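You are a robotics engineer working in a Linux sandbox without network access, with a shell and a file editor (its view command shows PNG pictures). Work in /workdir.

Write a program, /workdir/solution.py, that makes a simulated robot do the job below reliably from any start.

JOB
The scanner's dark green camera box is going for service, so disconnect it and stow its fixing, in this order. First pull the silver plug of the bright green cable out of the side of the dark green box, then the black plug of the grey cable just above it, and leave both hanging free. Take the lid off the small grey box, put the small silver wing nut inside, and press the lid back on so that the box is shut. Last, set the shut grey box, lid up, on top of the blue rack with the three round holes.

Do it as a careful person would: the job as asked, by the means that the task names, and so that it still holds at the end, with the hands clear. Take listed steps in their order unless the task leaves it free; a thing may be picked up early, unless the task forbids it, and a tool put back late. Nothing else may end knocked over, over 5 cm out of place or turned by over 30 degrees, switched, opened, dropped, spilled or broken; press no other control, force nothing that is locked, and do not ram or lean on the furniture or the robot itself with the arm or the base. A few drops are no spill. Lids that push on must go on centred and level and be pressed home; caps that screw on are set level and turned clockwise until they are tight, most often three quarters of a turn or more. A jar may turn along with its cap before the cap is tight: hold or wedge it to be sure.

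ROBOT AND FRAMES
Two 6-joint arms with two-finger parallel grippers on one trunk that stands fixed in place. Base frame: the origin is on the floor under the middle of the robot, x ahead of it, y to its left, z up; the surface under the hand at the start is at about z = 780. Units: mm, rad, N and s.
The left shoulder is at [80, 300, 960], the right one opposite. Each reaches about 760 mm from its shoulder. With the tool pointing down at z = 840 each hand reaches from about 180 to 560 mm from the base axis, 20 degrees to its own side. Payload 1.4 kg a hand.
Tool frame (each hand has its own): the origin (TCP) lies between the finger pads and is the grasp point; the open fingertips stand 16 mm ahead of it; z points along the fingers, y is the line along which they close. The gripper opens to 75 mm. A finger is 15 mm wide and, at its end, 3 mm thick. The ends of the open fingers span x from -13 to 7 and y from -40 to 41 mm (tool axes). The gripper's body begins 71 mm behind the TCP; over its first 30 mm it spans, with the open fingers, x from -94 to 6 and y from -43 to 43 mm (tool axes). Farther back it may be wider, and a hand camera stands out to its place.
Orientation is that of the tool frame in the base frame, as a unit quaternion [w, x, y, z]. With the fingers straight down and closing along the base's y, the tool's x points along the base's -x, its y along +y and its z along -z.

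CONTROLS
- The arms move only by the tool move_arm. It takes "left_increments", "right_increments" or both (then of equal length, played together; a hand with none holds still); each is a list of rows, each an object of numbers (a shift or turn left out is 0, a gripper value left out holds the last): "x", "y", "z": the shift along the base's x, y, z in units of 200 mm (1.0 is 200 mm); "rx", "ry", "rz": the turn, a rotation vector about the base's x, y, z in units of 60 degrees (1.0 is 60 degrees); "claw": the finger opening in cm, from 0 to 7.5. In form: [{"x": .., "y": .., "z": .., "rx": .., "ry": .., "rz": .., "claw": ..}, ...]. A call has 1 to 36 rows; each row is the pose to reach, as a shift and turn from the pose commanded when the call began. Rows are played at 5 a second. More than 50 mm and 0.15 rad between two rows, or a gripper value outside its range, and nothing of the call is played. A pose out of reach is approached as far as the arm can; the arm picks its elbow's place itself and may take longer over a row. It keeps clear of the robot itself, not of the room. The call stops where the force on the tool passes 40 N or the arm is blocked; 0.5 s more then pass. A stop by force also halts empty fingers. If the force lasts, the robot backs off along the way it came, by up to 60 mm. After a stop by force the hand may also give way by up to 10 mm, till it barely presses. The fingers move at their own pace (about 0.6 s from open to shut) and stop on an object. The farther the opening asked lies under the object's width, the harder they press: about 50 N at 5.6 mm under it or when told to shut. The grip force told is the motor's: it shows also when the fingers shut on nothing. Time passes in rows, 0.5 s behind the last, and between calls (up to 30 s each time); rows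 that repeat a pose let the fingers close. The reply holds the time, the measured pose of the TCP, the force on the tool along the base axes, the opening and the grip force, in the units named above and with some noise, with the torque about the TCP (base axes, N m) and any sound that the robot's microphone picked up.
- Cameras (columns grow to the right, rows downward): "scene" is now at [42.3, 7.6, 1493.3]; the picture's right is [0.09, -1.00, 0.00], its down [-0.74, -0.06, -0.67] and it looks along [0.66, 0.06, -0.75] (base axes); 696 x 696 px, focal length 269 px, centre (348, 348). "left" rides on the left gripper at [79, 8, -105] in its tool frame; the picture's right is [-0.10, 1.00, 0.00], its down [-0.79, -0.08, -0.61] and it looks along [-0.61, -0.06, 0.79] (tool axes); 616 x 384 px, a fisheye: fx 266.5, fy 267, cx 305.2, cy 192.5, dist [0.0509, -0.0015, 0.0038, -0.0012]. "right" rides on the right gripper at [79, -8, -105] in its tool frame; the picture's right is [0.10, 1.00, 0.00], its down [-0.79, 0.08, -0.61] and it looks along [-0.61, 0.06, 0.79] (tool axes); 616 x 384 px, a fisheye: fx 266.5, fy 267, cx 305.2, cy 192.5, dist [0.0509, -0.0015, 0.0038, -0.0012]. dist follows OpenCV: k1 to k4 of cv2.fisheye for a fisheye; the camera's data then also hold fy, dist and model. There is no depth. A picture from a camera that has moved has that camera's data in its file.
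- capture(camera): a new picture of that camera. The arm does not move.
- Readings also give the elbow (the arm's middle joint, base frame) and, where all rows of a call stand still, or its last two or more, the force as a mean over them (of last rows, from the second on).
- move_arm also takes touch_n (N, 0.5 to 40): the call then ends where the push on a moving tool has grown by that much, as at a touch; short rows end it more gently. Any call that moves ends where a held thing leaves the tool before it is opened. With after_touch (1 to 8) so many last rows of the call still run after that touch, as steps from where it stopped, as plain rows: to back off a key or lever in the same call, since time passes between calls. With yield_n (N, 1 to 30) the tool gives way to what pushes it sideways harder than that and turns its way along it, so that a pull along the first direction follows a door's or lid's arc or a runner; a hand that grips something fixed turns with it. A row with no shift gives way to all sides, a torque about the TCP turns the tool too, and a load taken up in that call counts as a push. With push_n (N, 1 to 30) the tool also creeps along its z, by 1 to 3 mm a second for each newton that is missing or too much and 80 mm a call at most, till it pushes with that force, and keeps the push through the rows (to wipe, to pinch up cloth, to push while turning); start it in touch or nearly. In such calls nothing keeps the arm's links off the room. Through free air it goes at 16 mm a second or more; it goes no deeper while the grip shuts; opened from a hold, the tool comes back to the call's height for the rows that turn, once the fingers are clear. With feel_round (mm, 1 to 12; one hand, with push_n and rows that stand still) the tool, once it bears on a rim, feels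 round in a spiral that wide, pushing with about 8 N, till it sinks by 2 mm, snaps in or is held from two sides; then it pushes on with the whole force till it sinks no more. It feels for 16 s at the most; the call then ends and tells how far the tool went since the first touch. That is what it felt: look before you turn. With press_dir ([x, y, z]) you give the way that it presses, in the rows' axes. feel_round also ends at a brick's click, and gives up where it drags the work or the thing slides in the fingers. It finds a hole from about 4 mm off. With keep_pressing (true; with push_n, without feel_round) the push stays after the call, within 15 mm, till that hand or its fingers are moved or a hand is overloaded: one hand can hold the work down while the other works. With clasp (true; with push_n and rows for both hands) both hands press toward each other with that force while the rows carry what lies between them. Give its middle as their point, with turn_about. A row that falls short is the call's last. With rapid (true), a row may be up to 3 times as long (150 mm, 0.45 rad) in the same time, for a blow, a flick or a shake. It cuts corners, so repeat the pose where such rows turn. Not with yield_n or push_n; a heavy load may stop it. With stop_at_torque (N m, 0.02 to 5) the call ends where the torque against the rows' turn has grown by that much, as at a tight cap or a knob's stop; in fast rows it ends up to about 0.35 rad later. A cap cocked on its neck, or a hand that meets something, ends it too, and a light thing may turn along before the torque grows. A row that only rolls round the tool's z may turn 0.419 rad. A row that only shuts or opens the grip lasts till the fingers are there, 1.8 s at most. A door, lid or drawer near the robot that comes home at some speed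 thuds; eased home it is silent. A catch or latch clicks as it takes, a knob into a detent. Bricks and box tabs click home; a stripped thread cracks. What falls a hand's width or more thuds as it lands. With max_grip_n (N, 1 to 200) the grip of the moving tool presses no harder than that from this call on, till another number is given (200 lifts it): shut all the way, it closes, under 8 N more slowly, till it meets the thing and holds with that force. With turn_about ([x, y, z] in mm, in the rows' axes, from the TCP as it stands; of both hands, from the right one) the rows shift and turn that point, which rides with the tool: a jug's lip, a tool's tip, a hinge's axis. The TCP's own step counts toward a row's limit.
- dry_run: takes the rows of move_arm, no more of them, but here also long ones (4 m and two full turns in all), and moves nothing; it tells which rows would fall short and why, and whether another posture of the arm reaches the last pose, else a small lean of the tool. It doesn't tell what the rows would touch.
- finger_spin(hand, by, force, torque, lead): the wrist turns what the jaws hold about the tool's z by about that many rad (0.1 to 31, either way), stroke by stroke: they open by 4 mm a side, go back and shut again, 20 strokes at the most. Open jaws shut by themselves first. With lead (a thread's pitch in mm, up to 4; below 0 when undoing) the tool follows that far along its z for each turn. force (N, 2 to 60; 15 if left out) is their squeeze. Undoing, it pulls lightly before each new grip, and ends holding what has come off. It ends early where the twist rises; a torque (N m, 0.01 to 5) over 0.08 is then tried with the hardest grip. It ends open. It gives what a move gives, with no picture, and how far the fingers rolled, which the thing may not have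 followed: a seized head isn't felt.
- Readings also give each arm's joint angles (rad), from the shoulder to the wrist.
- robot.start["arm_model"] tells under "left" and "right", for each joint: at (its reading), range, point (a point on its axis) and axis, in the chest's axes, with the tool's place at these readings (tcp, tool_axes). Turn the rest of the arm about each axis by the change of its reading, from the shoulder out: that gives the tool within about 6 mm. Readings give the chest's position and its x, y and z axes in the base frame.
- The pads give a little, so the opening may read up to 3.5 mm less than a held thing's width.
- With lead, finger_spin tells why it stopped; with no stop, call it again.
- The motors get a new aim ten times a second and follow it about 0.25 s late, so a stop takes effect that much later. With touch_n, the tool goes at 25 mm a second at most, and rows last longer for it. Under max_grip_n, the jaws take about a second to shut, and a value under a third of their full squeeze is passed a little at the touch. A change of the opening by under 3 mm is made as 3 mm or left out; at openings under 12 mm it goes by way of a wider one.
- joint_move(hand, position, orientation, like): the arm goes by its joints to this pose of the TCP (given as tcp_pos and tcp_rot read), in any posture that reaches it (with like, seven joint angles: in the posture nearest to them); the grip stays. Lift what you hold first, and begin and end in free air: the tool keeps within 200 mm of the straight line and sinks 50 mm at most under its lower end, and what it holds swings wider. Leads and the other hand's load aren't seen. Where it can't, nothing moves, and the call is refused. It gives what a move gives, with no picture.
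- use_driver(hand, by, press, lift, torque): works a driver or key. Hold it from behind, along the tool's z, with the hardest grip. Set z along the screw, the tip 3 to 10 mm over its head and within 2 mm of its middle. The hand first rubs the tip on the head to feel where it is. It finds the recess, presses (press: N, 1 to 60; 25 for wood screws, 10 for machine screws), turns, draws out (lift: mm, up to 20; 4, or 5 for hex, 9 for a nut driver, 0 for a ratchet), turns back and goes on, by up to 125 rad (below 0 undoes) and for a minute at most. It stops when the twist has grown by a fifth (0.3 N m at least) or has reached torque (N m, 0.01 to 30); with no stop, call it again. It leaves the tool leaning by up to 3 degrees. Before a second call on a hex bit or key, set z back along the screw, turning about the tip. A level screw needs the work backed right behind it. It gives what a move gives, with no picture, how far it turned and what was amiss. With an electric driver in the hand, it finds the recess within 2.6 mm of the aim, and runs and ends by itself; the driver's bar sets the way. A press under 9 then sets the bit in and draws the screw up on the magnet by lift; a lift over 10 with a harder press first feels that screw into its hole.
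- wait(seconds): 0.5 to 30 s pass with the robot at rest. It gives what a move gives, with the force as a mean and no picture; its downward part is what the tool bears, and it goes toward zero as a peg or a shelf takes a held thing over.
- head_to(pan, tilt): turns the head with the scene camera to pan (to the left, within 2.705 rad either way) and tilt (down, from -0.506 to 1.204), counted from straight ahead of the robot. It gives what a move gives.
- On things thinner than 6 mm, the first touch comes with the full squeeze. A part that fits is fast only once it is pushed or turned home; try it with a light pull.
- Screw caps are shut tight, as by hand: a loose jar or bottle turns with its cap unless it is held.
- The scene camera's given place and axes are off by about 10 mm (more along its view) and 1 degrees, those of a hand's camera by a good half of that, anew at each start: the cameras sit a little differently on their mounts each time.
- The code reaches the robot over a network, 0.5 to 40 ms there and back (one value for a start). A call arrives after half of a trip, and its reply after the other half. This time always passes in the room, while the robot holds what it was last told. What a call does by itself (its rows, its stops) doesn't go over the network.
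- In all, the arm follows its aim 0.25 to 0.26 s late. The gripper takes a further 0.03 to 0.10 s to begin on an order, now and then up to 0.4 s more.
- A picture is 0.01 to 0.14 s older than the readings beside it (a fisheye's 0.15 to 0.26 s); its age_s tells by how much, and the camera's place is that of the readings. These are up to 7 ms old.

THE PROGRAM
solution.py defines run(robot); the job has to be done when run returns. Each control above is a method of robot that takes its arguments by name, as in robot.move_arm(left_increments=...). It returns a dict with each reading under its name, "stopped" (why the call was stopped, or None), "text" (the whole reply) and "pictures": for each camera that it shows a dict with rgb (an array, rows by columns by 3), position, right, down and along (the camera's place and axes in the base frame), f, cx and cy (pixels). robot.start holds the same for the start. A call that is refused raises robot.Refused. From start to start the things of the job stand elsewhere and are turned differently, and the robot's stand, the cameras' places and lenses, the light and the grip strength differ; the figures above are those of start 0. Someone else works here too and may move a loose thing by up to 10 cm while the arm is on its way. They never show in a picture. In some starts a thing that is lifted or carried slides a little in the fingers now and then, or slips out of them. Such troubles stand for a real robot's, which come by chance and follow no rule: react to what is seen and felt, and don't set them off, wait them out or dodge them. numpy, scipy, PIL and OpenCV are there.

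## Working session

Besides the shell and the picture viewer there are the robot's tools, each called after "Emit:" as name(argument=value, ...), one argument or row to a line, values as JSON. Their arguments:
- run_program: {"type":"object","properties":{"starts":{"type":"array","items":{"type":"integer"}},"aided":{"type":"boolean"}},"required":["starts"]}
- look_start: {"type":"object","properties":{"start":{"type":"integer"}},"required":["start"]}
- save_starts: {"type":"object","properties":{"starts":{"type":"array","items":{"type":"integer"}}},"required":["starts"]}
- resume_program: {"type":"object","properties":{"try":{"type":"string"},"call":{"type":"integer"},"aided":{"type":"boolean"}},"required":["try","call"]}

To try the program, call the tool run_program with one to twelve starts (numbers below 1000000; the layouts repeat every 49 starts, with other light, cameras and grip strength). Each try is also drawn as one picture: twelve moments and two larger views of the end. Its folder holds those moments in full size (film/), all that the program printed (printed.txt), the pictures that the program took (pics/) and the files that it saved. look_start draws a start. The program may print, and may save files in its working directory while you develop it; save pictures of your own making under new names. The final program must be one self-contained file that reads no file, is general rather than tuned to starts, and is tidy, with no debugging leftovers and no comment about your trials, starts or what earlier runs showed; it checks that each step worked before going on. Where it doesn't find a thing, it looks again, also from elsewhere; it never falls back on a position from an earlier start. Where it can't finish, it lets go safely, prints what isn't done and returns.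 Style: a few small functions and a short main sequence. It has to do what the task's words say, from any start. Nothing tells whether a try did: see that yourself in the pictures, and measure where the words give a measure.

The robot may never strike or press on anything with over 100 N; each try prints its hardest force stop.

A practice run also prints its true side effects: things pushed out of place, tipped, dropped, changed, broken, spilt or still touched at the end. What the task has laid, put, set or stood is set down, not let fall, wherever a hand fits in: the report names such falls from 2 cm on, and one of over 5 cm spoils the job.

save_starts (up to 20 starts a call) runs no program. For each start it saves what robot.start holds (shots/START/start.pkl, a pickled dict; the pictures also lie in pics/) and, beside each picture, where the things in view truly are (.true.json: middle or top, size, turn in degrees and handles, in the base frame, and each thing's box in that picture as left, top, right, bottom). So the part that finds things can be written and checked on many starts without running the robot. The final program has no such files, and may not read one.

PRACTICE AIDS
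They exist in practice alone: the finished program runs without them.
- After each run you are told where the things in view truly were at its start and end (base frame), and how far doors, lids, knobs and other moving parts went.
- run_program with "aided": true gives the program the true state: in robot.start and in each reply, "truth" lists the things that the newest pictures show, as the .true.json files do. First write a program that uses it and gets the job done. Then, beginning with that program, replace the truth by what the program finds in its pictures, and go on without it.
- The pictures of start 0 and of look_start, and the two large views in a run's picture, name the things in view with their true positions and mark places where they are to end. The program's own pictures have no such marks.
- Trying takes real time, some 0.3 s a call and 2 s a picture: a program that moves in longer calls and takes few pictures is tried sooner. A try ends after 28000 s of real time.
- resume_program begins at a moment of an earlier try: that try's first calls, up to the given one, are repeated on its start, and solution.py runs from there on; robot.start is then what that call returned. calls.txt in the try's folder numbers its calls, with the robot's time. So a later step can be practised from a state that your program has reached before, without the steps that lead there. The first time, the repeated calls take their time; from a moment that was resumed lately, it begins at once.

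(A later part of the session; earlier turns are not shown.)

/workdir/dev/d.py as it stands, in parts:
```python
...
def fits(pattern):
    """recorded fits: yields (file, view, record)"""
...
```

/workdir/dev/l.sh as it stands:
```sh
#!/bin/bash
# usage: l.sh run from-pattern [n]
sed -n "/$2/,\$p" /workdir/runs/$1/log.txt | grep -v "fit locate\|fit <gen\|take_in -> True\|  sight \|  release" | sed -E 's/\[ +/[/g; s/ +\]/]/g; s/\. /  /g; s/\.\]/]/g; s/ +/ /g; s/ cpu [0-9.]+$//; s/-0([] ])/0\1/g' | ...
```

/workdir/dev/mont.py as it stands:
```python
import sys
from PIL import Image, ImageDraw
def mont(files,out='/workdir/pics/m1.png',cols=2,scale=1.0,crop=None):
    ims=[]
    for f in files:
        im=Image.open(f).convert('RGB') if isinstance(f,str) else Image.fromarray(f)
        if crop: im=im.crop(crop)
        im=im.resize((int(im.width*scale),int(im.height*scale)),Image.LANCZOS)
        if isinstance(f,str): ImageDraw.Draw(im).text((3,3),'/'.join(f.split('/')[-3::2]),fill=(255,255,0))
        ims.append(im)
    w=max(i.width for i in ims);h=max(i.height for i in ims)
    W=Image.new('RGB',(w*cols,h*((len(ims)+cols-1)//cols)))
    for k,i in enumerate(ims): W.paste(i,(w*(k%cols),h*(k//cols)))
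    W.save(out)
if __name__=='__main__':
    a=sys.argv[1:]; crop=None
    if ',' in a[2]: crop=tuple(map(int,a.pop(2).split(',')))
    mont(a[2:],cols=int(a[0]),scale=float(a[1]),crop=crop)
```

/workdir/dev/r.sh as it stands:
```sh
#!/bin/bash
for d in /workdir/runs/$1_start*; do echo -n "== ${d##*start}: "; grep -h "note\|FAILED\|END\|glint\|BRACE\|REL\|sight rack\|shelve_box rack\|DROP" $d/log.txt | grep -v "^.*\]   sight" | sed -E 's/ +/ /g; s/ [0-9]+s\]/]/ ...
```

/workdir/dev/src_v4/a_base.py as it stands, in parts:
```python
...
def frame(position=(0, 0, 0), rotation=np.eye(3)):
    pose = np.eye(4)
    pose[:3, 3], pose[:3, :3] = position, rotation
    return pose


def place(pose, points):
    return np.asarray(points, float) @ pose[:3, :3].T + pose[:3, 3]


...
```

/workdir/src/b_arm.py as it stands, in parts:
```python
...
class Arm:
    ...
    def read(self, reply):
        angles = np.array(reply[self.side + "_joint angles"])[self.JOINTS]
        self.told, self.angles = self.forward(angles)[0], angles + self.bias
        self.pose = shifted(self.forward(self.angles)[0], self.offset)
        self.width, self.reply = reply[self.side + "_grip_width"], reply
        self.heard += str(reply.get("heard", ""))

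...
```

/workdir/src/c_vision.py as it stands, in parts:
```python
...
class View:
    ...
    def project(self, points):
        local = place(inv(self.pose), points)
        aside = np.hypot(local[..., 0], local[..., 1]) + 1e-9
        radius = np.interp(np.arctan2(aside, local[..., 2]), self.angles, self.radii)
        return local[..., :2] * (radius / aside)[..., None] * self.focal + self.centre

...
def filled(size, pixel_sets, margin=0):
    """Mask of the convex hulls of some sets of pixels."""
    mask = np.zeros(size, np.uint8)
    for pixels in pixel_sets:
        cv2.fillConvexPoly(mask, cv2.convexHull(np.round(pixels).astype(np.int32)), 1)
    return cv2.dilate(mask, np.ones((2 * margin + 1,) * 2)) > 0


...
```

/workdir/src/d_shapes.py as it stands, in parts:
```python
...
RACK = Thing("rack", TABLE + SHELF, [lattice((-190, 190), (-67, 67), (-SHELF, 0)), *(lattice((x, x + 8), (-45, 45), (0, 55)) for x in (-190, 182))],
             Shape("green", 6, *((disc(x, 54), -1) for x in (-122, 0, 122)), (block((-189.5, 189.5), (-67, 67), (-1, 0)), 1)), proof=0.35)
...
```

Emit:
run_program(
  starts=[0,11,15,17,20,18,21,22,23,24,25,26],
  aided=true,
)

```text
start 0: the program ran to its end; ended at 370 s after 257 calls; force stops 0; side effects: none; picture: runs/054_start0/film.png
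truly, at the start (base frame, mm): data plug middle [650.0, 276.0, 1226.0], turned -120.0 degrees; trigger plug middle [659.0, 281.0, 1268.0], turned -120.0 degrees; parts box middle [460.0, -152.0, 802.0], turned -90.0 degrees; wing nut middle [542.0, -19.0, 790.0], turned 50.0 degrees; blue component rack middle [733.0, -178.0, 830.0], turned 160.0 degrees; parts box lid middle [460.0, 298.0, 835.0], turned -90.0 degrees; parts box middle [460.0, 298.0, 802.0], turned -90.0 degrees; parts box lid middle [460.0, -152.0, 835.0], turned -90.0 degrees; black scanner lead middle [762.0, 497.0, 937.0]; black link cable middle [707.0, 439.0, 1161.0]; green data cable middle [654.0, 341.0, 1241.0]; camera box data socket middle [679.0, 259.0, 1226.0], slid to -0.0 (shut 0.0, open 0.0)
truly, at the end (base frame, mm): data plug middle [652.0, 295.0, 1178.0], turned -129.0 degrees; trigger plug middle [656.0, 286.0, 1243.0], turned -125.0 degrees; parts box middle [681.0, -155.0, 848.0], turned -60.0 degrees; blue component rack middle [733.0, -178.0, 830.0], turned 160.0 degrees
truly, parts that move: camera box data socket slides from 0 (shut) to 0 (open) mm: -0 at the start, -0 to -0 on the way, 0 at the end; camera box trigger socket slides from 0 (shut) to 0 (open) mm: 0 at the start, 0 to 0 on the way, 0 at the end
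The job is done.

start 11: the program ran to its end; ended at 339 s after 265 calls; force stops 0; side effects: none; picture: runs/054_start11/film.png
truly, at the start (base frame, mm): data plug middle [650.0, 276.0, 1226.0], turned -120.0 degrees; trigger plug middle [659.0, 281.0, 1268.0], turned -120.0 degrees; parts box middle [460.0, 81.0, 802.0], turned -90.0 degrees; wing nut middle [558.0, 258.0, 790.0], turned -45.0 degrees; blue component rack middle [743.0, -9.0, 830.0], turned 135.0 degrees; parts box lid middle [460.0, 81.0, 835.0], turned -90.0 degrees; parts box lid middle [460.0, 531.0, 835.0], turned -90.0 degrees; parts box middle [460.0, 531.0, 802.0], turned -90.0 degrees; black scanner lead middle [762.0, 497.0, 937.0]; black link cable middle [707.0, 439.0, 1161.0]; green data cable middle [654.0, 341.0, 1241.0]; camera box data socket middle [679.0, 259.0, 1226.0], slid to -0.0 (shut 0.0, open 0.0); spray can button middle [655.0, 665.0, 927.0], slid to -0.0 (shut 0.0, open 4.0)
truly, at the end (base frame, mm): data plug middle [652.0, 295.0, 1178.0], turned -129.0 degrees; trigger plug middle [656.0, 286.0, 1243.0], turned -125.0 degrees; parts box middle [690.0, 10.0, 848.0], turned -107.0 degrees; blue component rack middle [743.0, -9.0, 830.0], turned 135.0 degrees; parts box lid middle [460.0, 531.0, 835.0], turned -90.0 degrees
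truly, parts that move: camera box data socket slides from 0 (shut) to 0 (open) mm: -0 at the start, -0 to -0 on the way, 0 at the end; spray can button slides from 0 (shut) to 4 (open) mm: -0 at the start, -0 to -0 on the way, -0 at the end; camera box trigger socket slides from 0 (shut) to 0 (open) mm: 0 at the start, 0 to 0 on the way, 0 at the end
The job is done.

start 15: the program ran to its end; ended at 381 s after 279 calls; force stops 0; side effects: none; picture: runs/054_start15/film.png
truly, at the start (base frame, mm): data plug middle [650.0, 176.0, 1226.0], turned -120.0 degrees; trigger plug middle [659.0, 181.0, 1268.0], turned -120.0 degrees; parts box middle [383.0, -100.0, 802.0], turned -90.0 degrees; wing nut middle [385.0, 89.0, 790.0], turned 133.0 degrees; blue component rack middle [652.0, -109.0, 830.0], turned 144.0 degrees; parts box lid middle [383.0, 350.0, 835.0], turned -90.0 degrees; parts box middle [383.0, 350.0, 802.0], turned -90.0 degrees; parts box lid middle [383.0, -100.0, 835.0], turned -90.0 degrees; matting spray can middle [655.0, 565.0, 848.0], turned -90.0 degrees; spray can button middle [655.0, 565.0, 927.0], slid to -0.0 (shut 0.0, open 4.0); black scanner lead middle [762.0, 397.0, 937.0]; black link cable middle [707.0, 339.0, 1161.0]; gauge block middle [420.0, 720.0, 794.0], turned -85.0 degrees; green data cable middle [654.0, 241.0, 1241.0]
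truly, at the end (base frame, mm): data plug middle [653.0, 195.0, 1178.0], turned -128.0 degrees; trigger plug middle [652.0, 188.0, 1238.0], turned -130.0 degrees; parts box middle [605.0, -69.0, 848.0], turned -157.0 degrees; blue component rack middle [652.0, -109.0, 830.0], turned 144.0 degrees; parts box lid middle [383.0, 350.0, 835.0], turned -90.0 degrees; gauge block middle [420.0, 720.0, 794.0], turned -85.0 degrees; parts box middle [383.0, 350.0, 802.0], turned -90.0 degrees
truly, parts that move: spray can button slides from 0 (shut) to 4 (open) mm: -0 at the start, -0 to -0 on the way, -0 at the end; camera box data socket slides from 0 (shut) to 0 (open) mm: -0 at the start, -0 to -0 on the way, 0 at the end; camera box trigger socket slides from 0 (shut) to 0 (open) mm: 0 at the start, 0 to 0 on the way, 0 at the end
The job is done.

start 17: the program ran to its end; ended at 361 s after 271 calls; force stops 0; side effects: none; picture: runs/054_start17/film.png
truly, at the start (base frame, mm): data plug middle [650.0, 176.0, 1226.0], turned -120.0 degrees; trigger plug middle [659.0, 181.0, 1268.0], turned -120.0 degrees; parts box middle [499.0, -100.0, 802.0], turned -90.0 degrees; wing nut middle [458.0, 69.0, 790.0], turned 92.0 degrees; blue component rack middle [656.0, -324.0, 830.0], turned -16.0 degrees; parts box lid middle [499.0, 350.0, 835.0], turned -90.0 degrees; parts box middle [499.0, 350.0, 802.0], turned -90.0 degrees; parts box lid middle [499.0, -100.0, 835.0], turned -90.0 degrees; spray can button middle [655.0, 565.0, 927.0], slid to -0.0 (shut 0.0, open 4.0); matting spray can middle [655.0, 565.0, 848.0], turned -90.0 degrees; black scanner lead middle [762.0, 397.0, 937.0]; black link cable middle [707.0, 339.0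, 1161.0]; gauge block middle [420.0, 720.0, 794.0], turned -85.0 degrees; green data cable middle [654.0, 241.0, 1241.0]
truly, at the end (base frame, mm): data plug middle [653.0, 195.0, 1178.0], turned -129.0 degrees; trigger plug middle [656.0, 188.0, 1240.0], turned -124.0 degrees; parts box middle [597.0, -305.0, 848.0], turned -95.0 degrees; wing nut middle [595.0, -309.0, 840.0], turned 83.0 degrees; blue component rack middle [656.0, -324.0, 830.0], turned -16.0 degrees; gauge block middle [420.0, 720.0, 794.0], turned -85.0 degrees; gauge block middle [420.0, 785.0, 791.0], turned -89.0 degrees; gauge block tray middle [420.0, 785.0, 784.0], turned -90.0 degrees
truly, parts that move: spray can button slides from 0 (shut) to 4 (open) mm: -0 at the start, -0 to -0 on the way, -0 at the end; camera box data socket slides from 0 (shut) to 0 (open) mm: -0 at the start, -0 to -0 on the way, 0 at the end; camera box trigger socket slides from 0 (shut) to 0 (open) mm: 0 at the start, 0 to 0 on the way, 0 at the end
The job is done.

start 20: the program ran to its end; ended at 413 s after 265 calls; force stops 0; side effects: none; picture: runs/054_start20/film.png
truly, at the start (base frame, mm): data plug middle [650.0, 226.0, 1226.0], turned -120.0 degrees; trigger plug middle [659.0, 231.0, 1268.0], turned -120.0 degrees; parts box middle [460.0, -183.0, 802.0], turned -90.0 degrees; wing nut middle [383.0, -77.0, 790.0], turned -152.0 degrees; blue component rack middle [580.0, -332.0, 830.0], turned -3.0 degrees; parts box lid middle [460.0, 267.0, 835.0], turned -90.0 degrees; parts box middle [460.0, 267.0, 802.0], turned -90.0 degrees; parts box lid middle [460.0, -183.0, 835.0], turned -90.0 degrees; black scanner lead middle [762.0, 447.0, 937.0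]; spray can button middle [655.0, 615.0, 927.0], slid to -0.0 (shut 0.0, open 4.0); matting spray can middle [655.0, 615.0, 848.0], turned -90.0 degrees; black link cable middle [707.0, 389.0, 1161.0]; green data cable middle [654.0, 291.0, 1241.0]; camera box data socket middle [679.0, 209.0, 1226.0], slid to -0.0 (shut 0.0, open 0.0)
truly, at the end (base frame, mm): data plug middle [652.0, 245.0, 1178.0], turned -129.0 degrees; trigger plug middle [652.0, 238.0, 1238.0], turned -130.0 degrees; parts box middle [520.0, -334.0, 848.0], turned -96.0 degrees; wing nut middle [517.0, -331.0, 840.0], turned 178.0 degrees; blue component rack middle [580.0, -332.0, 830.0], turned -4.0 degrees; gauge block middle [420.0, 770.0, 794.0], turned -85.0 degrees
truly, parts that move: spray can button slides from 0 (shut) to 4 (open) mm: -0 at the start, -0 to -0 on the way, -0 at the end; camera box data socket slides from 0 (shut) to 0 (open) mm: -0 at the start, -0 to -0 on the way, 0 at the end; camera box trigger socket slides from 0 (shut) to 0 (open) mm: 0 at the start, 0 to 0 on the way, 0 at the end
The job is done.

start 18: the program ran to its end; ended at 402 s after 255 calls; force stops 0; side effects: none; picture: runs/054_start18/film.png
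truly, at the start (base frame, mm): data plug middle [650.0, 276.0, 1226.0], turned -120.0 degrees; trigger plug middle [659.0, 281.0, 1268.0], turned -120.0 degrees; parts box middle [460.0, -137.0, 802.0], turned -90.0 degrees; wing nut middle [479.0, -23.0, 790.0], turned -46.0 degrees; blue component rack middle [759.0, -278.0, 830.0], turned -23.0 degrees; parts box lid middle [460.0, 313.0, 835.0], turned -90.0 degrees; parts box middle [460.0, 313.0, 802.0], turned -90.0 degrees; parts box lid middle [460.0, -137.0, 835.0], turned -90.0 degrees; black scanner lead middle [762.0, 497.0, 937.0]; black link cable middle [707.0, 439.0, 1161.0]; green data cable middle [654.0, 341.0, 1241.0]; camera box data socket middle [679.0, 259.0, 1226.0], slid to -0.0 (shut 0.0, open 0.0)
truly, at the end (base frame, mm): data plug middle [653.0, 295.0, 1178.0], turned -129.0 degrees; trigger plug middle [652.0, 287.0, 1238.0], turned -130.0 degrees; parts box middle [706.0, -252.0, 848.0], turned -64.0 degrees; wing nut middle [701.0, -252.0, 840.0], turned -73.0 degrees; blue component rack middle [759.0, -278.0, 830.0], turned -23.0 degrees
truly, parts that move: camera box data socket slides from 0 (shut) to 0 (open) mm: -0 at the start, -0 to -0 on the way, 0 at the end; camera box trigger socket slides from 0 (shut) to 0 (open) mm: 0 at the start, 0 to 0 on the way, 0 at the end
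The job is done.

start 21: the program ran to its end; ended at 359 s after 261 calls; force stops 0; side effects: none; picture: runs/054_start21/film.png
truly, at the start (base frame, mm): data plug middle [650.0, 276.0, 1226.0], turned -120.0 degrees; trigger plug middle [659.0, 281.0, 1268.0], turned -120.0 degrees; parts box middle [460.0, -151.0, 802.0], turned -90.0 degrees; wing nut middle [504.0, -5.0, 790.0], turned -150.0 degrees; blue component rack middle [662.0, -191.0, 830.0], turned -93.0 degrees; parts box lid middle [460.0, 299.0, 835.0], turned -90.0 degrees; parts box middle [460.0, 299.0, 802.0], turned -90.0 degrees; parts box lid middle [460.0, -151.0, 835.0], turned -90.0 degrees; black scanner lead middle [762.0, 497.0, 937.0]; black link cable middle [707.0, 439.0, 1161.0]; green data cable middle [654.0, 341.0, 1241.0]; camera box data socket middle [679.0, 259.0, 1226.0], slid to -0.0 (shut 0.0, open 0.0)
truly, at the end (base frame, mm): data plug middle [653.0, 295.0, 1178.0], turned -128.0 degrees; trigger plug middle [652.0, 288.0, 1238.0], turned -130.0 degrees; parts box middle [660.0, -254.0, 848.0], turned -73.0 degrees; wing nut middle [656.0, -259.0, 840.0], turned -166.0 degrees; blue component rack middle [662.0, -191.0, 830.0], turned -93.0 degrees
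truly, parts that move: camera box data socket slides from 0 (shut) to 0 (open) mm: -0 at the start, -0 to -0 on the way, 0 at the end; camera box trigger socket slides from 0 (shut) to 0 (open) mm: 0 at the start, 0 to 0 on the way, 0 at the end
The job is done.

start 22: the program ran to its end; ended at 365 s after 274 calls; force stops 0; side effects: none; picture: runs/054_start22/film.png
truly, at the start (base frame, mm): data plug middle [600.0, 226.0, 1226.0], turned -120.0 degrees; trigger plug middle [609.0, 231.0, 1268.0], turned -120.0 degrees; parts box middle [348.0, -50.0, 802.0], turned -90.0 degrees; wing nut middle [436.0, 153.0, 790.0], turned -160.0 degrees; blue component rack middle [667.0, -91.0, 830.0], turned 147.0 degrees; parts box lid middle [348.0, 400.0, 835.0], turned -90.0 degrees; parts box middle [348.0, 400.0, 802.0], turned -90.0 degrees; parts box lid middle [348.0, -50.0, 835.0], turned -90.0 degrees; black scanner lead middle [712.0, 447.0, 937.0]; spray can button middle [605.0, 615.0, 927.0], slid to -0.0 (shut 0.0, open 4.0); matting spray can middle [605.0, 615.0, 848.0], turned -90.0 degrees; black link cable middle [657.0, 389.0, 1161.0]; green data cable middle [604.0, 291.0, 1241.0]; camera box data socket middle [629.0, 209.0, 1226.0], slid to -0.0 (shut 0.0, open 0.0); grey trigger cable middle [604.0, 282.0, 1270.0]
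truly, at the end (base frame, mm): data plug middle [603.0, 245.0, 1178.0], turned -128.0 degrees; trigger plug middle [606.0, 236.0, 1243.0], turned -125.0 degrees; parts box middle [617.0, -61.0, 848.0], turned -73.0 degrees; blue component rack middle [667.0, -91.0, 830.0], turned 147.0 degrees; parts box lid middle [348.0, 400.0, 835.0], turned -90.0 degrees; parts box middle [348.0, 400.0, 802.0], turned -90.0 degrees; gauge block middle [370.0, 770.0, 794.0], turned -85.0 degrees; gauge block middle [370.0, 835.0, 791.0], turned -89.0 degrees; gauge block tray middle [370.0, 835.0, 784.0], turned -90.0 degrees
truly, parts that move: spray can button slides from 0 (shut) to 4 (open) mm: -0 at the start, -0 to -0 on the way, -0 at the end; camera box data socket slides from 0 (shut) to 0 (open) mm: -0 at the start, -0 to -0 on the way, 0 at the end; camera box trigger socket slides from 0 (shut) to 0 (open) mm: 0 at the start, 0 to 0 on the way, 0 at the end
The job is done.

start 23: the program ran to its end; ended at 396 s after 293 calls; force stops 0; side effects: none; picture: runs/054_start23/film.png
truly, at the start (base frame, mm): data plug middle [600.0, 226.0, 1226.0], turned -120.0 degrees; trigger plug middle [609.0, 231.0, 1268.0], turned -120.0 degrees; parts box middle [495.0, -50.0, 802.0], turned -90.0 degrees; wing nut middle [425.0, 24.0, 790.0], turned -55.0 degrees; blue component rack middle [708.0, -67.0, 830.0], turned 107.0 degrees; parts box lid middle [495.0, 400.0, 835.0], turned -90.0 degrees; parts box middle [495.0, 400.0, 802.0], turned -90.0 degrees; parts box lid middle [495.0, -50.0, 835.0], turned -90.0 degrees; black scanner lead middle [712.0, 447.0, 937.0]; matting spray can middle [605.0, 615.0, 848.0], turned -90.0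 degrees; spray can button middle [605.0, 615.0, 927.0], slid to -0.0 (shut 0.0, open 4.0); black link cable middle [657.0, 389.0, 1161.0]; green data cable middle [604.0, 291.0, 1241.0]; camera box data socket middle [629.0, 209.0, 1226.0], slid to -0.0 (shut 0.0, open 0.0); grey trigger cable middle [604.0, 282.0, 1270.0]
truly, at the end (base frame, mm): data plug middle [603.0, 245.0, 1178.0], turned -129.0 degrees; trigger plug middle [602.0, 238.0, 1238.0], turned -130.0 degrees; parts box middle [715.0, -125.0, 848.0], turned -76.0 degrees; wing nut middle [712.0, -125.0, 840.0], turned -74.0 degrees; blue component rack middle [708.0, -67.0, 830.0], turned 107.0 degrees; gauge block middle [370.0, 770.0, 794.0], turned -85.0 degrees; gauge block middle [370.0, 835.0, 791.0], turned -89.0 degrees; gauge block tray middle [370.0, 835.0, 784.0], turned -90.0 degrees
truly, parts that move: spray can button slides from 0 (shut) to 4 (open) mm: -0 at the start, -0 to -0 on the way, -0 at the end; camera box data socket slides from 0 (shut) to 0 (open) mm: -0 at the start, -0 to -0 on the way, 0 at the end; camera box trigger socket slides from 0 (shut) to 0 (open) mm: 0 at the start, 0 to 0 on the way, 0 at the end; turning ring rack turns from 0 (shut) to 180 (open) degrees: -0 at the start, -0 to -0 on the way, -0 at the end
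The job is done.

start 24: the program ran to its end; ended at 448 s after 251 calls; force stops 0; side effects: none; picture: runs/054_start24/film.png
truly, at the start (base frame, mm): data plug middle [650.0, 226.0, 1226.0], turned -120.0 degrees; trigger plug middle [659.0, 231.0, 1268.0], turned -120.0 degrees; parts box middle [460.0, 37.0, 802.0], turned -90.0 degrees; wing nut middle [427.0, 215.0, 790.0], turned -81.0 degrees; blue component rack middle [642.0, -211.0, 830.0], turned -72.0 degrees; parts box lid middle [460.0, 487.0, 835.0], turned -90.0 degrees; parts box middle [460.0, 487.0, 802.0], turned -90.0 degrees; parts box lid middle [460.0, 37.0, 835.0], turned -90.0 degrees; black scanner lead middle [762.0, 447.0, 937.0]; spray can button middle [655.0, 615.0, 927.0], slid to -0.0 (shut 0.0, open 4.0); matting spray can middle [655.0, 615.0, 848.0], turned -90.0 degrees; black link cable middle [707.0, 389.0, 1161.0]; green data cable middle [654.0, 291.0, 1241.0]
truly, at the end (base frame, mm): data plug middle [653.0, 245.0, 1178.0], turned -128.0 degrees; trigger plug middle [656.0, 236.0, 1242.0], turned -125.0 degrees; parts box middle [626.0, -150.0, 848.0], turned -163.0 degrees; blue component rack middle [642.0, -211.0, 830.0], turned -72.0 degrees; parts box lid middle [460.0, 487.0, 835.0], turned -90.0 degrees; gauge block middle [420.0, 770.0, 794.0], turned -85.0 degrees; parts box middle [460.0, 487.0, 802.0], turned -90.0 degrees
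truly, parts that move: spray can button slides from 0 (shut) to 4 (open) mm: -0 at the start, -0 to -0 on the way, -0 at the end; camera box data socket slides from 0 (shut) to 0 (open) mm: -0 at the start, -0 to -0 on the way, 0 at the end; camera box trigger socket slides from 0 (shut) to 0 (open) mm: 0 at the start, 0 to 0 on the way, 0 at the end; calibrate key slides from 0 (shut) to 3 (open) mm: -0 at the start, -0 to -0 on the way, -0 at the end
Could not take the lid off the box: it is out of reach
The job is done.

start 25: the program ran to its end; ended at 346 s after 248 calls; force stops 0; side effects: none; picture: runs/054_start25/film.png
truly, at the start (base frame, mm): data plug middle [700.0, 226.0, 1226.0], turned -120.0 degrees; trigger plug middle [709.0, 231.0, 1268.0], turned -120.0 degrees; parts box middle [476.0, -50.0, 802.0], turned -90.0 degrees; wing nut middle [472.0, 77.0, 790.0], turned 3.0 degrees; blue component rack middle [689.0, -47.0, 830.0], turned 113.0 degrees; parts box lid middle [476.0, 400.0, 835.0], turned -90.0 degrees; parts box middle [476.0, 400.0, 802.0], turned -90.0 degrees; parts box lid middle [476.0, -50.0, 835.0], turned -90.0 degrees; black scanner lead middle [812.0, 447.0, 937.0]; spray can button middle [705.0, 615.0, 927.0], slid to -0.0 (shut 0.0, open 4.0); matting spray can middle [705.0, 615.0, 848.0], turned -90.0 degrees
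truly, at the end (base frame, mm): data plug middle [703.0, 245.0, 1178.0], turned -128.0 degrees; trigger plug middle [702.0, 238.0, 1237.0], turned -131.0 degrees; parts box middle [719.0, -94.0, 848.0], turned -77.0 degrees; wing nut middle [716.0, -100.0, 840.0], turned -3.0 degrees; blue component rack middle [689.0, -47.0, 830.0], turned 113.0 degrees
truly, parts that move: spray can button slides from 0 (shut) to 4 (open) mm: -0 at the start, -0 to -0 on the way, -0 at the end; camera box data socket slides from 0 (shut) to 0 (open) mm: -0 at the start, -0 to -0 on the way, 0 at the end; camera box trigger socket slides from 0 (shut) to 0 (open) mm: 0 at the start, 0 to 0 on the way, 0 at the end
The job is done.

start 26: the program ran to its end; ended at 514 s after 326 calls; force stops 0; side effects: none; picture: runs/054_start26/film.png
truly, at the start (base frame, mm): data plug middle [650.0, 226.0, 1226.0], turned -120.0 degrees; trigger plug middle [659.0, 231.0, 1268.0], turned -120.0 degrees; parts box middle [460.0, 55.0, 802.0], turned -90.0 degrees; wing nut middle [494.0, 146.0, 790.0], turned 166.0 degrees; blue component rack middle [732.0, -121.0, 830.0], turned -67.0 degrees; parts box lid middle [460.0, 505.0, 835.0], turned -90.0 degrees; parts box middle [460.0, 505.0, 802.0], turned -90.0 degrees; parts box lid middle [460.0, 55.0, 835.0], turned -90.0 degrees; black scanner lead middle [762.0, 447.0, 937.0]; spray can button middle [655.0, 615.0, 927.0], slid to -0.0 (shut 0.0, open 4.0); matting spray can middle [655.0, 615.0, 848.0], turned -90.0 degrees; black link cable middle [707.0, 389.0, 1161.0]; green data cable middle [654.0, 291.0, 1241.0]; camera box data socket middle [679.0, 209.0, 1226.0], slid to -0.0 (shut 0.0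, open 0.0)
truly, at the end (base frame, mm): data plug middle [652.0, 245.0, 1178.0], turned -129.0 degrees; trigger plug middle [656.0, 237.0, 1242.0], turned -124.0 degrees; parts box middle [696.0, -69.0, 848.0], turned -67.0 degrees; blue component rack middle [732.0, -121.0, 830.0], turned -67.0 degrees; parts box lid middle [460.0, 505.0, 835.0], turned -90.0 degrees; parts box middle [460.0, 505.0, 802.0], turned -90.0 degrees; gauge block middle [420.0, 770.0, 794.0], turned -85.0 degrees
truly, parts that move: spray can button slides from 0 (shut) to 4 (open) mm: -0 at the start, -0 to -0 on the way, -0 at the end; camera box data socket slides from 0 (shut) to 0 (open) mm: -0 at the start, -0 to -0 on the way, 0 at the end; camera box trigger socket slides from 0 (shut) to 0 (open) mm: 0 at the start, 0 to 0 on the way, 0 at the end; bench scale tare button slides from 0 (shut) to 2 (open) mm: -0 at the start, -0 to -0 on the way, -0 at the end
The job is done.
```

```bash
cd /workdir; dev/r.sh 054; dev/l.sh 054_start24 "STEP take" 12 | cut -c1-150; cp -r src dev/src_v5
```

```text
== 0: pop pop pop B5 g0.08  g0.42  [0 1 1] snap rack 0.70 [ 3 -5 0 ] rack 0.46 [-20 7 0] [257] END cpu 56 
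== 11: pop pop pop B3 g0.21  g0.67  [ 0 0 0] snap rack 0.56 [ 1 -6 2] rack 0.51 [ 1 -1 0] [265] END cpu 34 
== 15: pop pop pop B4 g0.20  g0.73  [ 1 0 0] [ 1 -2 1] snap rack 0.70 [-14 14 11] rack 0.42 [0 1 0] [279] END cpu 40 
== 17: pop pop pop B7 g0.11  g0.53  [0 -1 -1] snap rack 0.79 [-3 4 -5] rack 0.39 [-31 8 0] [271] END cpu 50 
== 18: pop pop pop B3 g0.08  g0.45  [-1 1 0] snap rack 0.81 [ -1 -12 0] rack 0.43 [ 1 -1 -1] [255] END cpu 92 
== 20: pop pop pop B1 g0.12  g0.65  [1 3 2] snap rack 0.77 [ 8 -8 -5] rack 0.49 [0 -1 -1] [265] END cpu 103 
== 21: pop pop pop B1 g0.09  g0.66  [0 0 1] snap rack 0.73 [ 3 -4 1] rack 0.61 [ 1 0 0] [261] END cpu 59 
== 22: pop pop pop B6 g0.09  g0.49  [0 1 0] [ 0 0 0] snap rack 0.73 [-1 -5 0] rack 0.43 [ 1 0 0] [274] END cpu 39 
== 23: pop pop pop B7 g0.11  g0.60  [ 1 1 0] [0 0 1] [-1 1 0] snap rack 0.59 [-2 4 0] rack 0.60 [ 0 0 0] [293] END cpu 48 
== 24: pop pop [40] F 'it is out of reach' pop B1 g0.19  g0.66  [ 0 0 0] snap rack 0.80 [ 17 -17 5] rack 0.41 [0 0 0] [251] END cpu 151 
== 25: pop pop pop B1 g0.10  g0.68  [0 1 1] snap rack 0.47 [ 6 3 -1] rack 0.63 [0 1 0] [248] END cpu 47 
== 26: pop pop pop B7 g0.17  g0.13  g0.09  g0.64  [ 1 0 0] snap rack 0.82 [ 4 3 0] rack 0.28 [-8 0 0] [326] END cpu 119 
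[32 46s] STEP take the lid off the box
[40 62s] TRUE lid [460, 487, 835] -90.0 0
[40 62s] FAILED Failed('it is out of reach') ['open_box', 'cheapest']
[40 62s] STEP let go
[40 62s] STEP take the lid off the box
[43 79s] cheapest -> (left, 270, 30, [450 75 825] [0 0 -136.1])
[50 103s] fit sight box q=0.83 [1.8 -5.9 -3.2] [-0.5 3 -0.5] at [458 41 822] -90
[54 106s] fit sight box q=0.79 [0.9 2.7 0] [0 0 0.3] at [457 50 825] -89
[57 110s] close_on left box [7.3 0 19.7] [149.9 0 -90] (44, 54) -> | now [452.4 47.5 845.1] [-179.6 29.9 -179.6] w 49.0 
[62 114s] TRUE box [460, 40, 836] -90.0 1 | lid [460, 40, 868] -90.0 1
[62 114s] fit look_past_lid lid q=0.98 [0 -0.2 0.4] [0.6 -0.1 0.1] at [456 49 859] -89
[62 114s] fit stands_open openbox q=0.41 [18.2 -9.3 -1.4] [0 0 -0.2] at [474 38 824] -90
```

```bash
cd /workdir && grep "^\[40 " runs/054_start24/log.txt | cut -c1-140; grep -h "cpu" runs/054_start{20,24,26,18}/log.txt | awk '{print $1,$3,$NF}' | tr '\n' ';'; cat > /tmp/a.py <<'E'
exec(open('/workdir/dev/d.py').read())
np.set_printoptions(precision=2,suppress=True,linewidth=200)
print()
for f,v,r in fits('054*/d/*rack'):
    if r['who']!='shelve_box': continue
    o=[]
    for sh in ([0,0,0],[30,0,0],[-30,0,0],[0,30,0],[0,-30,0],[60,0,0],[-60,0,0]):
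        T=r['guess']@frame(sh); b=v.colours['blue']
        i,w=(filled(b.shape,[v.project(place(T,RACK.bulk))],m) for m in (2,30))
        o.append(1-b[i].sum()/b[w].sum())
    print(f[:12],np.array(o),b[w].sum())
E
python3 /tmp/a.py
```

```text
[40 62s]    TRUE lid [460, 487, 835] -90.0 0
[40 62s]   fit locate rack q=0.71 [-7.7 20.  -0.6] [1.7 0.1 1. ] at [ 623. -190.  825.] 109
[40 62s]   fit locate box q=0.61 [ 7.9 -1.5 -1.2] [-0.2  1.  -0.4] at [456.  47. 824.] 90
[40 62s]   fit locate box q=0.42 [  6.2 -15.2   0. ] [-0.   0.1 -1.6] at [455.  34. 825.] 179
[40 62s]   fit locate box q=0.52 [ 45.  -14.9   0.7] [ 0.3  0.2 -4.3] at [1079. -309.  826.] 158
[40 62s]   fit locate box q=0.48 [ 36.4 -22.1   0.6] [ 0.1 -0.2  4.5] at [1070. -316.  826.] -104
[40 62s]   fit locate box q=0.43 [17.5 -6.2  0.2] [-0.   0.3  3.3] at [652. 591. 825.] 49
[40 62s]   fit locate box q=0.50 [ 34.4 -13.9   0.2] [-0.1 -0.3  2.1] at [669. 584. 825.] 137
[40 62s]   fit locate box q=0.64 [-2.6 -8.   0.1] [ 0.2  0.2 -1.8] at [852. 304. 825.] 22
[40 62s]   fit locate box q=0.57 [-30.4  15.5  -0.4] [-0.2 -0.1 -2.2] at [824. 327. 825.] 111
[40 62s]   fit locate box q=0.63 [53.8 20.2 -0.5] [ 0.3 -1.1 -1.8] at [461. 487. 825.] 89
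[40 62s]   fit locate box q=0.57 [49.9  2.3  0.2] [ 0.5 -0.1 -0.6] at [457. 469. 825.] -180
[40 62s]   take_in -> True cpu 9.6
[40 62s] FAILED Failed('it is out of reach') ['open_box', 'cheapest']
[40 62s] STEP let go
[40 62s] STEP take the lid off the box
[43 cheapest 3.2;[104 take_in 15.9;[147 take_in 21.6;[161 take_in 21.1;[181 stands_open 2.3;[197 stands_open 2.3;[218 take_in 3.2;[218 cheapest 3.9;[264 take_in 2.9;[265 END 103;[40 take_in 9.6;[43 take_in 12.8;[43 cheapest 2.2;[103 take_in 20.9;[144 take_in 21.9;[156 take_in 21.3;[204 take_in 12.7;[204 cheapest 3.5;[211 sight 2.2;[250 take_in 13.1;[251 END 151;[42 cheapest 2.9;[110 take_in 19.0;[154 take_in 21.2;[214 take_in 21.7;[227 take_in 19.9;[263 stands_open 2.1;[277 take_in 2.8;[325 take_in 3.1;[326 END 119;[42 cheapest 2.4;[107 take_in 13.8;[148 take_in 15.1;[161 take_in 15.2;[208 take_in 3.4;[208 cheapest 5.7;[254 take_in 3.0;[255 END 92;
054_start0/d [0.   0.   0.07 0.24 0.24 0.   0.4 ] 859
054_start11/ [0.   0.04 0.09 0.02 0.03 0.12 0.23] 979
054_start15/ [0.   0.   0.15 0.15 0.06 0.   0.44] 1248
054_start17/ [0.   0.   0.17 0.31 0.21 0.03 0.46] 1949
054_start18/ [0.   0.   0.03 0.25 0.25 0.   0.35] 999
054_start20/ [0.   0.   0.11 0.07 0.13 0.03 0.38] 1883
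054_start21/ [0.   0.1  0.11 0.01 0.02 0.19 0.19] 2673
054_start22/ [0.   0.   0.13 0.15 0.08 0.   0.46] 1022
054_start23/ [0.   0.   0.14 0.   0.   0.   0.27] 1090
054_start24/ [0.   0.   0.07 0.01 0.   0.01 0.3 ] 1879
054_start25/ [0.   0.01 0.14 0.   0.   0.04 0.28] 1714
054_start26/ [0.   0.   0.13 0.   0.   0.   0.42] 911
```

```bash
cd /workdir; ls; wc -l src/*; cat src/f_table.py src/g_scene.py
```

```text
dev
pics
runs
shots
solution.py
src
start0
   83 src/a_base.py
  173 src/b_arm.py
  182 src/c_vision.py
   76 src/d_shapes.py
   70 src/e_hand.py
  140 src/f_table.py
   91 src/g_scene.py
   72 src/h_moves.py
   39 src/i_plugs.py
  244 src/j_box.py
   38 src/k_run.py
 1208 total
# ---------------------------------------------------------------- finding things

class Surface:
    """The table in a view: where it is bare, its outline, and each pixel's tone against the table's."""

    def __init__(self, view, seeds):
        tone = np.log(np.nan_to_num(view.channels["tone"], nan=1e-3)).astype(np.float32)
        even = cv2.morphologyEx(tone, cv2.MORPH_GRADIENT, np.ones((3, 3))) < 0.1
        even &= ~view.colours["blue"] & ~view.colours["red"] & np.isfinite(view.channels["tone"])
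        labels = cv2.connectedComponents(cv2.erode(np.uint8(even), np.ones((3, 3))), connectivity=4)[1]
        votes = np.bincount(map_coordinates(labels, view.project(seeds).T[::-1], order=0), minlength=2)
        self.view, self.middle, self.bare = view, seeds.mean(0), labels == 1 + np.argmax(votes[1:])
        self.whole = filled(self.bare.shape, [np.argwhere(self.bare)[:, ::-1]])
        self.tone = tone - cv2.blur(tone * self.bare, (91, 91)) / (cv2.blur(np.float32(self.bare), (91, 91)) + 1e-6)

    def beside(self, poses):
        """Mask of the table without the things that have been found."""
        return self.whole & ~filled(self.whole.shape, [self.view.project(place(poses[thing], thing.bulk)) for thing in poses], 3)

    def guesses(self, thing, found):
        colours = self.view.colours
        mask = colours["blue"] if thing is RACK else self.whole & (self.tone > 0.22) & ~colours["red"] & ~colours["blue"]
        for patch in blobs(cv2.morphologyEx(np.uint8(mask), cv2.MORPH_CLOSE, np.ones((3, 3))), 100):
            level = standing(thing, frame(self.view.hit(patch.mean(0), thing.level + SHELF)), found)[2, 3]
            guess, size = footprint(self.view.hit(patch, level))
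            if 0.5 < size / np.ptp(thing.bulk[:, 0]) < 2.5 and norm(guess[:3, 3] - self.middle) < 750:
                yield from (guess @ frame(rotation=turn(z=angle)) for angle in ((0,) if thing is RACK else (0, 90)))

    def locate(self, things, known):
        """Poses of all the things, or None; each is first sought where it is known to have been."""
        found = {}
        for thing in things:
            fits, spread = [], np.ptp(thing.bulk[:, 0]) / 10
            last = [standing(thing, known[thing], found)] if thing in known else []
            for guess in itertools.chain(last, self.guesses(thing, found)):
                pose, quality = fit(self.view, thing.distant, guess, (spread, spread, 1, 0.5, 0.5, 10))
                if LID not in found or norm(change(pose, found[LID])[0][:2]) > 70:
                    fits.append((pose, quality))
                if best(fits)[1] > 0.8:
                    break
            pose, quality = best(fits)
            if quality < thing.proof + 0.1:
                return None
            found[thing] = standing(thing, pose, found)
        return found

    def patches(self, mask):
        """Pixels, tones, pose and length of each patch of a mask."""
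        return [(patch, sample(self.tone, patch), *footprint(self.view.hit(patch, TABLE + 8))) for patch in blobs(mask, 20)]

    def clutter(self, found):
        """Points over the large things that are on the table besides those found."""
        return np.vstack([np.empty((0, 3))] + [
            self.view.hit(patch[::7], TABLE) + UP * height for patch, tones, _, size in self.patches(solid(self.beside(found) & ~self.bare))
            if np.ptp(tones) > 0.4 and size > 80 for height in (0, 25, 50, 70)])

    def specks(self, found, least=20):
        """Poses of the small things with bare table round them that may be the nut, the darkest first."""
        beside, large = self.beside(found), np.zeros(self.bare.shape, np.uint8)
        for patch, _, _, size in self.patches(beside & (abs(self.tone) > 0.2)):
            large[patch[:, 1], patch[:, 0]] = size > 70
        rest = self.patches(solid(beside & ~self.bare & (cv2.dilate(large, np.ones((5, 5))) == 0)))
        return [upright(pose, TABLE) for _, tones, pose, size in sorted(rest, key=lambda patch: patch[1].min())
                if np.ptp(tones) > 0.3 and (tones.min() < -0.1 or size > 38) and least < size < 80
                and np.mean(self.at(self.bare, place(pose, disc(0, 40)))) > 0.4]

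    def at(self, mask, points):
        return sample(np.float32(mask), self.view.project(points)) > 0.5

    def hidden(self, box):
        """Places behind the shut box where the nut could lie unseen."""
        points = self.view.hit(self.view.project(place(box, lattice((-60, 60), (-45, 45), (3, 3)))), TABLE)
        return [frame(point) for point in points if (abs(place(inv(box), point))[:2] > [60, 45]).any()]

    def spots(self):
        """Places on the table, well away from its edges."""
        points = lattice((150, 750), (-700, 700), (TABLE, TABLE), step=25)
        around = points + [[80 * turn(z=angle)[:, 0]] for angle in range(0, 360, 45)]
        return points[self.at(self.whole, around).all(0)]


def standing(thing, pose, found):
    """The pose set upright on what is under it: the rack or the table."""
    on_rack = RACK in found and (abs(place(inv(found[RACK]), pose[:3, 3]))[:2] < RACK.bulk.max(0)[:2]).all()
    return upright(pose, thing.level + SHELF * on_rack)


def footprint(points):
    """Pose and length of the least rectangle round level points."""
    middle, sides, angle = cv2.minAreaRect(np.float32(points[:, :2]))
    return frame([*middle, points[0, 2]], turn(z=angle + 90 * (sides[1] > sides[0]))), max(sides)


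def find_scanner(view):
    for patch in blobs(view.colours["green"], 1500):
        ray = view.rays(patch.mean(0))
        distance = np.sqrt(27000 / len(patch)) * view.focal[0] / (ray @ view.pose[:3, 2]) ** 1.5
        middles = [frame(view.pose[:3, 3] + ray * distance, turn(z=bearing(ray) - angle)) for angle in (20, 45, 70)]
        pose, quality = best(fit(view, SCANNER, middle @ frame([-125, 5, -35]), (20, 20, 15, 0.5, 0.5, 8)) for middle in middles)
        if quality > 0.55:
            return pose
    return None


def glint(view, box):
    """How much the plainest small bright spot stands out on what is seen of the open box's floor."""
    tone = np.log(cv2.GaussianBlur(view.rgb.mean(2), (0, 0), 1) + 10)
    mouth, floor = (filled(tone.shape, [view.project(place(box, ring))]) for ring in (rim(-8), rim(-7) - 40 * UP))
    spots = cv2.morphologyEx(tone, cv2.MORPH_TOPHAT, np.ones((9, 9)))
    return spots[mouth & floor & np.isfinite(view.channels["tone"])].max(initial=0)


def find_bore(view, near, span):
    """Pose of an upright nut near a point, by its dark bore and the wings on either side, and how plain the bore is."""
    light = np.log(cv2.GaussianBlur(view.rgb, (0, 0), 1) + 10) + 0 * view.channels["tone"][..., None]

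    def at(points, colour):
        return sample(light[..., colour], view.project(points))

    def wings(yaw):
        return np.nan_to_num(abs([-0.5, 1, -0.5] @ at(bore + strips @ turn(z=yaw).T, 1))).mean()

    points = lattice((-span, span), (-span, span), (9, 9), step=1) + near
    ring = [turn(z=angle)[:, 0] for angle in range(0, 360, 45)]
    scores = np.sort(np.nan_to_num([at(points + 5 * out, 2) - at(points + 1.5 * out, 2) for out in ring]), 0)[:3].mean(0)
    scores *= unit(view.pose[:3, 3] - points)[:, 2] > 0.4
    bore = points[np.argmax(scores)]
    strips = np.array([[[side * (8 + step), y, 2.3 + 0.9 * step] for step in range(9) for side in (1, -1)] for y in (-2.4, 0, 2.4)])
    return frame(bore - 9 * UP, turn(z=max(range(0, 180, 4), key=wings))), scores.max()


def find_nut(view, near, span):
    """Pose of the nut near a point, with its wings along x, or None; one that shows no bore is known by its size."""
    pose, score = find_bore(view, near, span)
    if score > 0.3:
        return pose
    specks = Surface(view, lattice((-60, 60), (-60, 60), (0, 0)) + near).specks({}, least=27)
    return next((speck for speck in specks if norm(speck[:3, 3] - near) < span + 10), None)


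# ---------------------------------------------------------------- the scene

class Scene:
    """The robot and what it knows of the things round it, in the frame of its head camera."""

    def __init__(self, robot):
        self.robot, self.hands = robot, [Hand(robot, side) for side in ("left", "right")]
        self.scanner, self.poses, self.specks = None, {}, []
        self.clutter = self.spots = np.empty((0, 3))
        self.loose = set()   # the plugs, the lid and the nut, once they have been taken from their places

    def nearest(self, pose):
        return min(self.hands, key=lambda hand: hand.distance_to(pose))

    def other(self, hand):
        return self.hands[hand is self.hands[0]]

    def box(self):
        return self.poses.get(SHUT_BOX, self.poses.get(OPEN_BOX))

    def ahead(self):
        """The direction that runs across the table, away from the robot."""
        return bearing(self.scanner[:3, 0]) + 30

    def look(self, pan, tilt=0.85):
        self.robot.head_to(pan=float(np.radians(pan)), tilt=tilt)
        self.robot.wait(seconds=0.5)
        return View(self.robot.capture(camera="scene")["pictures"]["scene"])

    def parked(self, hand):
        return abs(hand.yaw_to(hand.pose[:3, 3]) - self.ahead() - 85 * hand.sign) < 5

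    def park(self, *hands):
        for hand in hands or self.hands:
            if not self.parked(hand):
                hand.fold(self.ahead() + 85 * hand.sign)
            if hand.width < 74.5:
                hand.grip(75)

    def surfaces(self):
        """The table as the head sees it past the parked arms, then as each hand sees it."""
        seeds = place(frame(self.scanner[:3, 3] * [1, 1, 0], turn(z=self.ahead())), lattice((-280, -100), (-350, 0), (TABLE, TABLE)))
        self.park()
        for pan in (0, -15):
            yield Surface(self.look(self.ahead() + pan), seeds)
        for hand in self.hands:
            hand.fold(hand.yaw_to(seeds.mean(0)) + 15 * hand.sign)
            view = hand.look()
            self.park(hand)
            yield Surface(view, seeds)

    def take_in(self, surface):
        """Notes where everything is, if the rack, the box and its lid are all to be seen."""
        found = (LID in self.loose and surface.locate((RACK, LID, OPEN_BOX), self.poses)) or surface.locate((RACK, SHUT_BOX), self.poses)
        if found:
            self.poses, self.spots, self.clutter = found, surface.spots(), surface.clutter(found)
            self.specks = [speck for speck in surface.specks(found) if self.nearest(speck).distance_to(speck) < 690]
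            if SHUT_BOX in found and not any(norm(change(self.box(), speck)[0]) < 300 for speck in self.specks):
                self.specks += surface.hidden(self.box())
        return bool(found)

    def survey(self):
        if not any(self.take_in(surface) for surface in self.surfaces()):
            raise Failed("the box, its lid or the rack is not to be seen")

    def room(self, *ignored):
        things = [place(pose, thing.bulk) for thing, pose in self.poses.items() if thing not in ignored]
        specks = [place(speck, NUT.bulk * [1, 3, 1]) for speck in self.specks if NUT not in ignored]
        return Room(np.vstack([place(self.scanner, SCANNER_BULK), self.clutter, *things, *specks]))


class Room(cKDTree):
    """Points of all that is in the way."""

    def crowding(self, pose, bulk):
        """A cost that grows as something comes close."""
        return 400 / (1 + self.query(place(pose, bulk), distance_upper_bound=80)[0].min(initial=80))

    def cheapest(self, plans, opening=75):
        """Picks among plans, each with a cost of its own, the (hand, pose) pairs it needs, and what to return for it."""
        bulk, lowest, choice = gripper(opening), np.inf, None
        for cost, stances, result in sorted(plans, key=lambda plan: plan[0]):
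            for hand, pose in stances:
                cost += hand.strain(pose) + self.crowding(pose, bulk) if cost < lowest else 0
            if cost < lowest and all(hand.reaches(raised(pose, up)) for hand, pose in stances for up in (10, 0)):
                lowest, choice = cost, result
        if choice is None:
            raise Failed("it is out of reach")
        return choice
```

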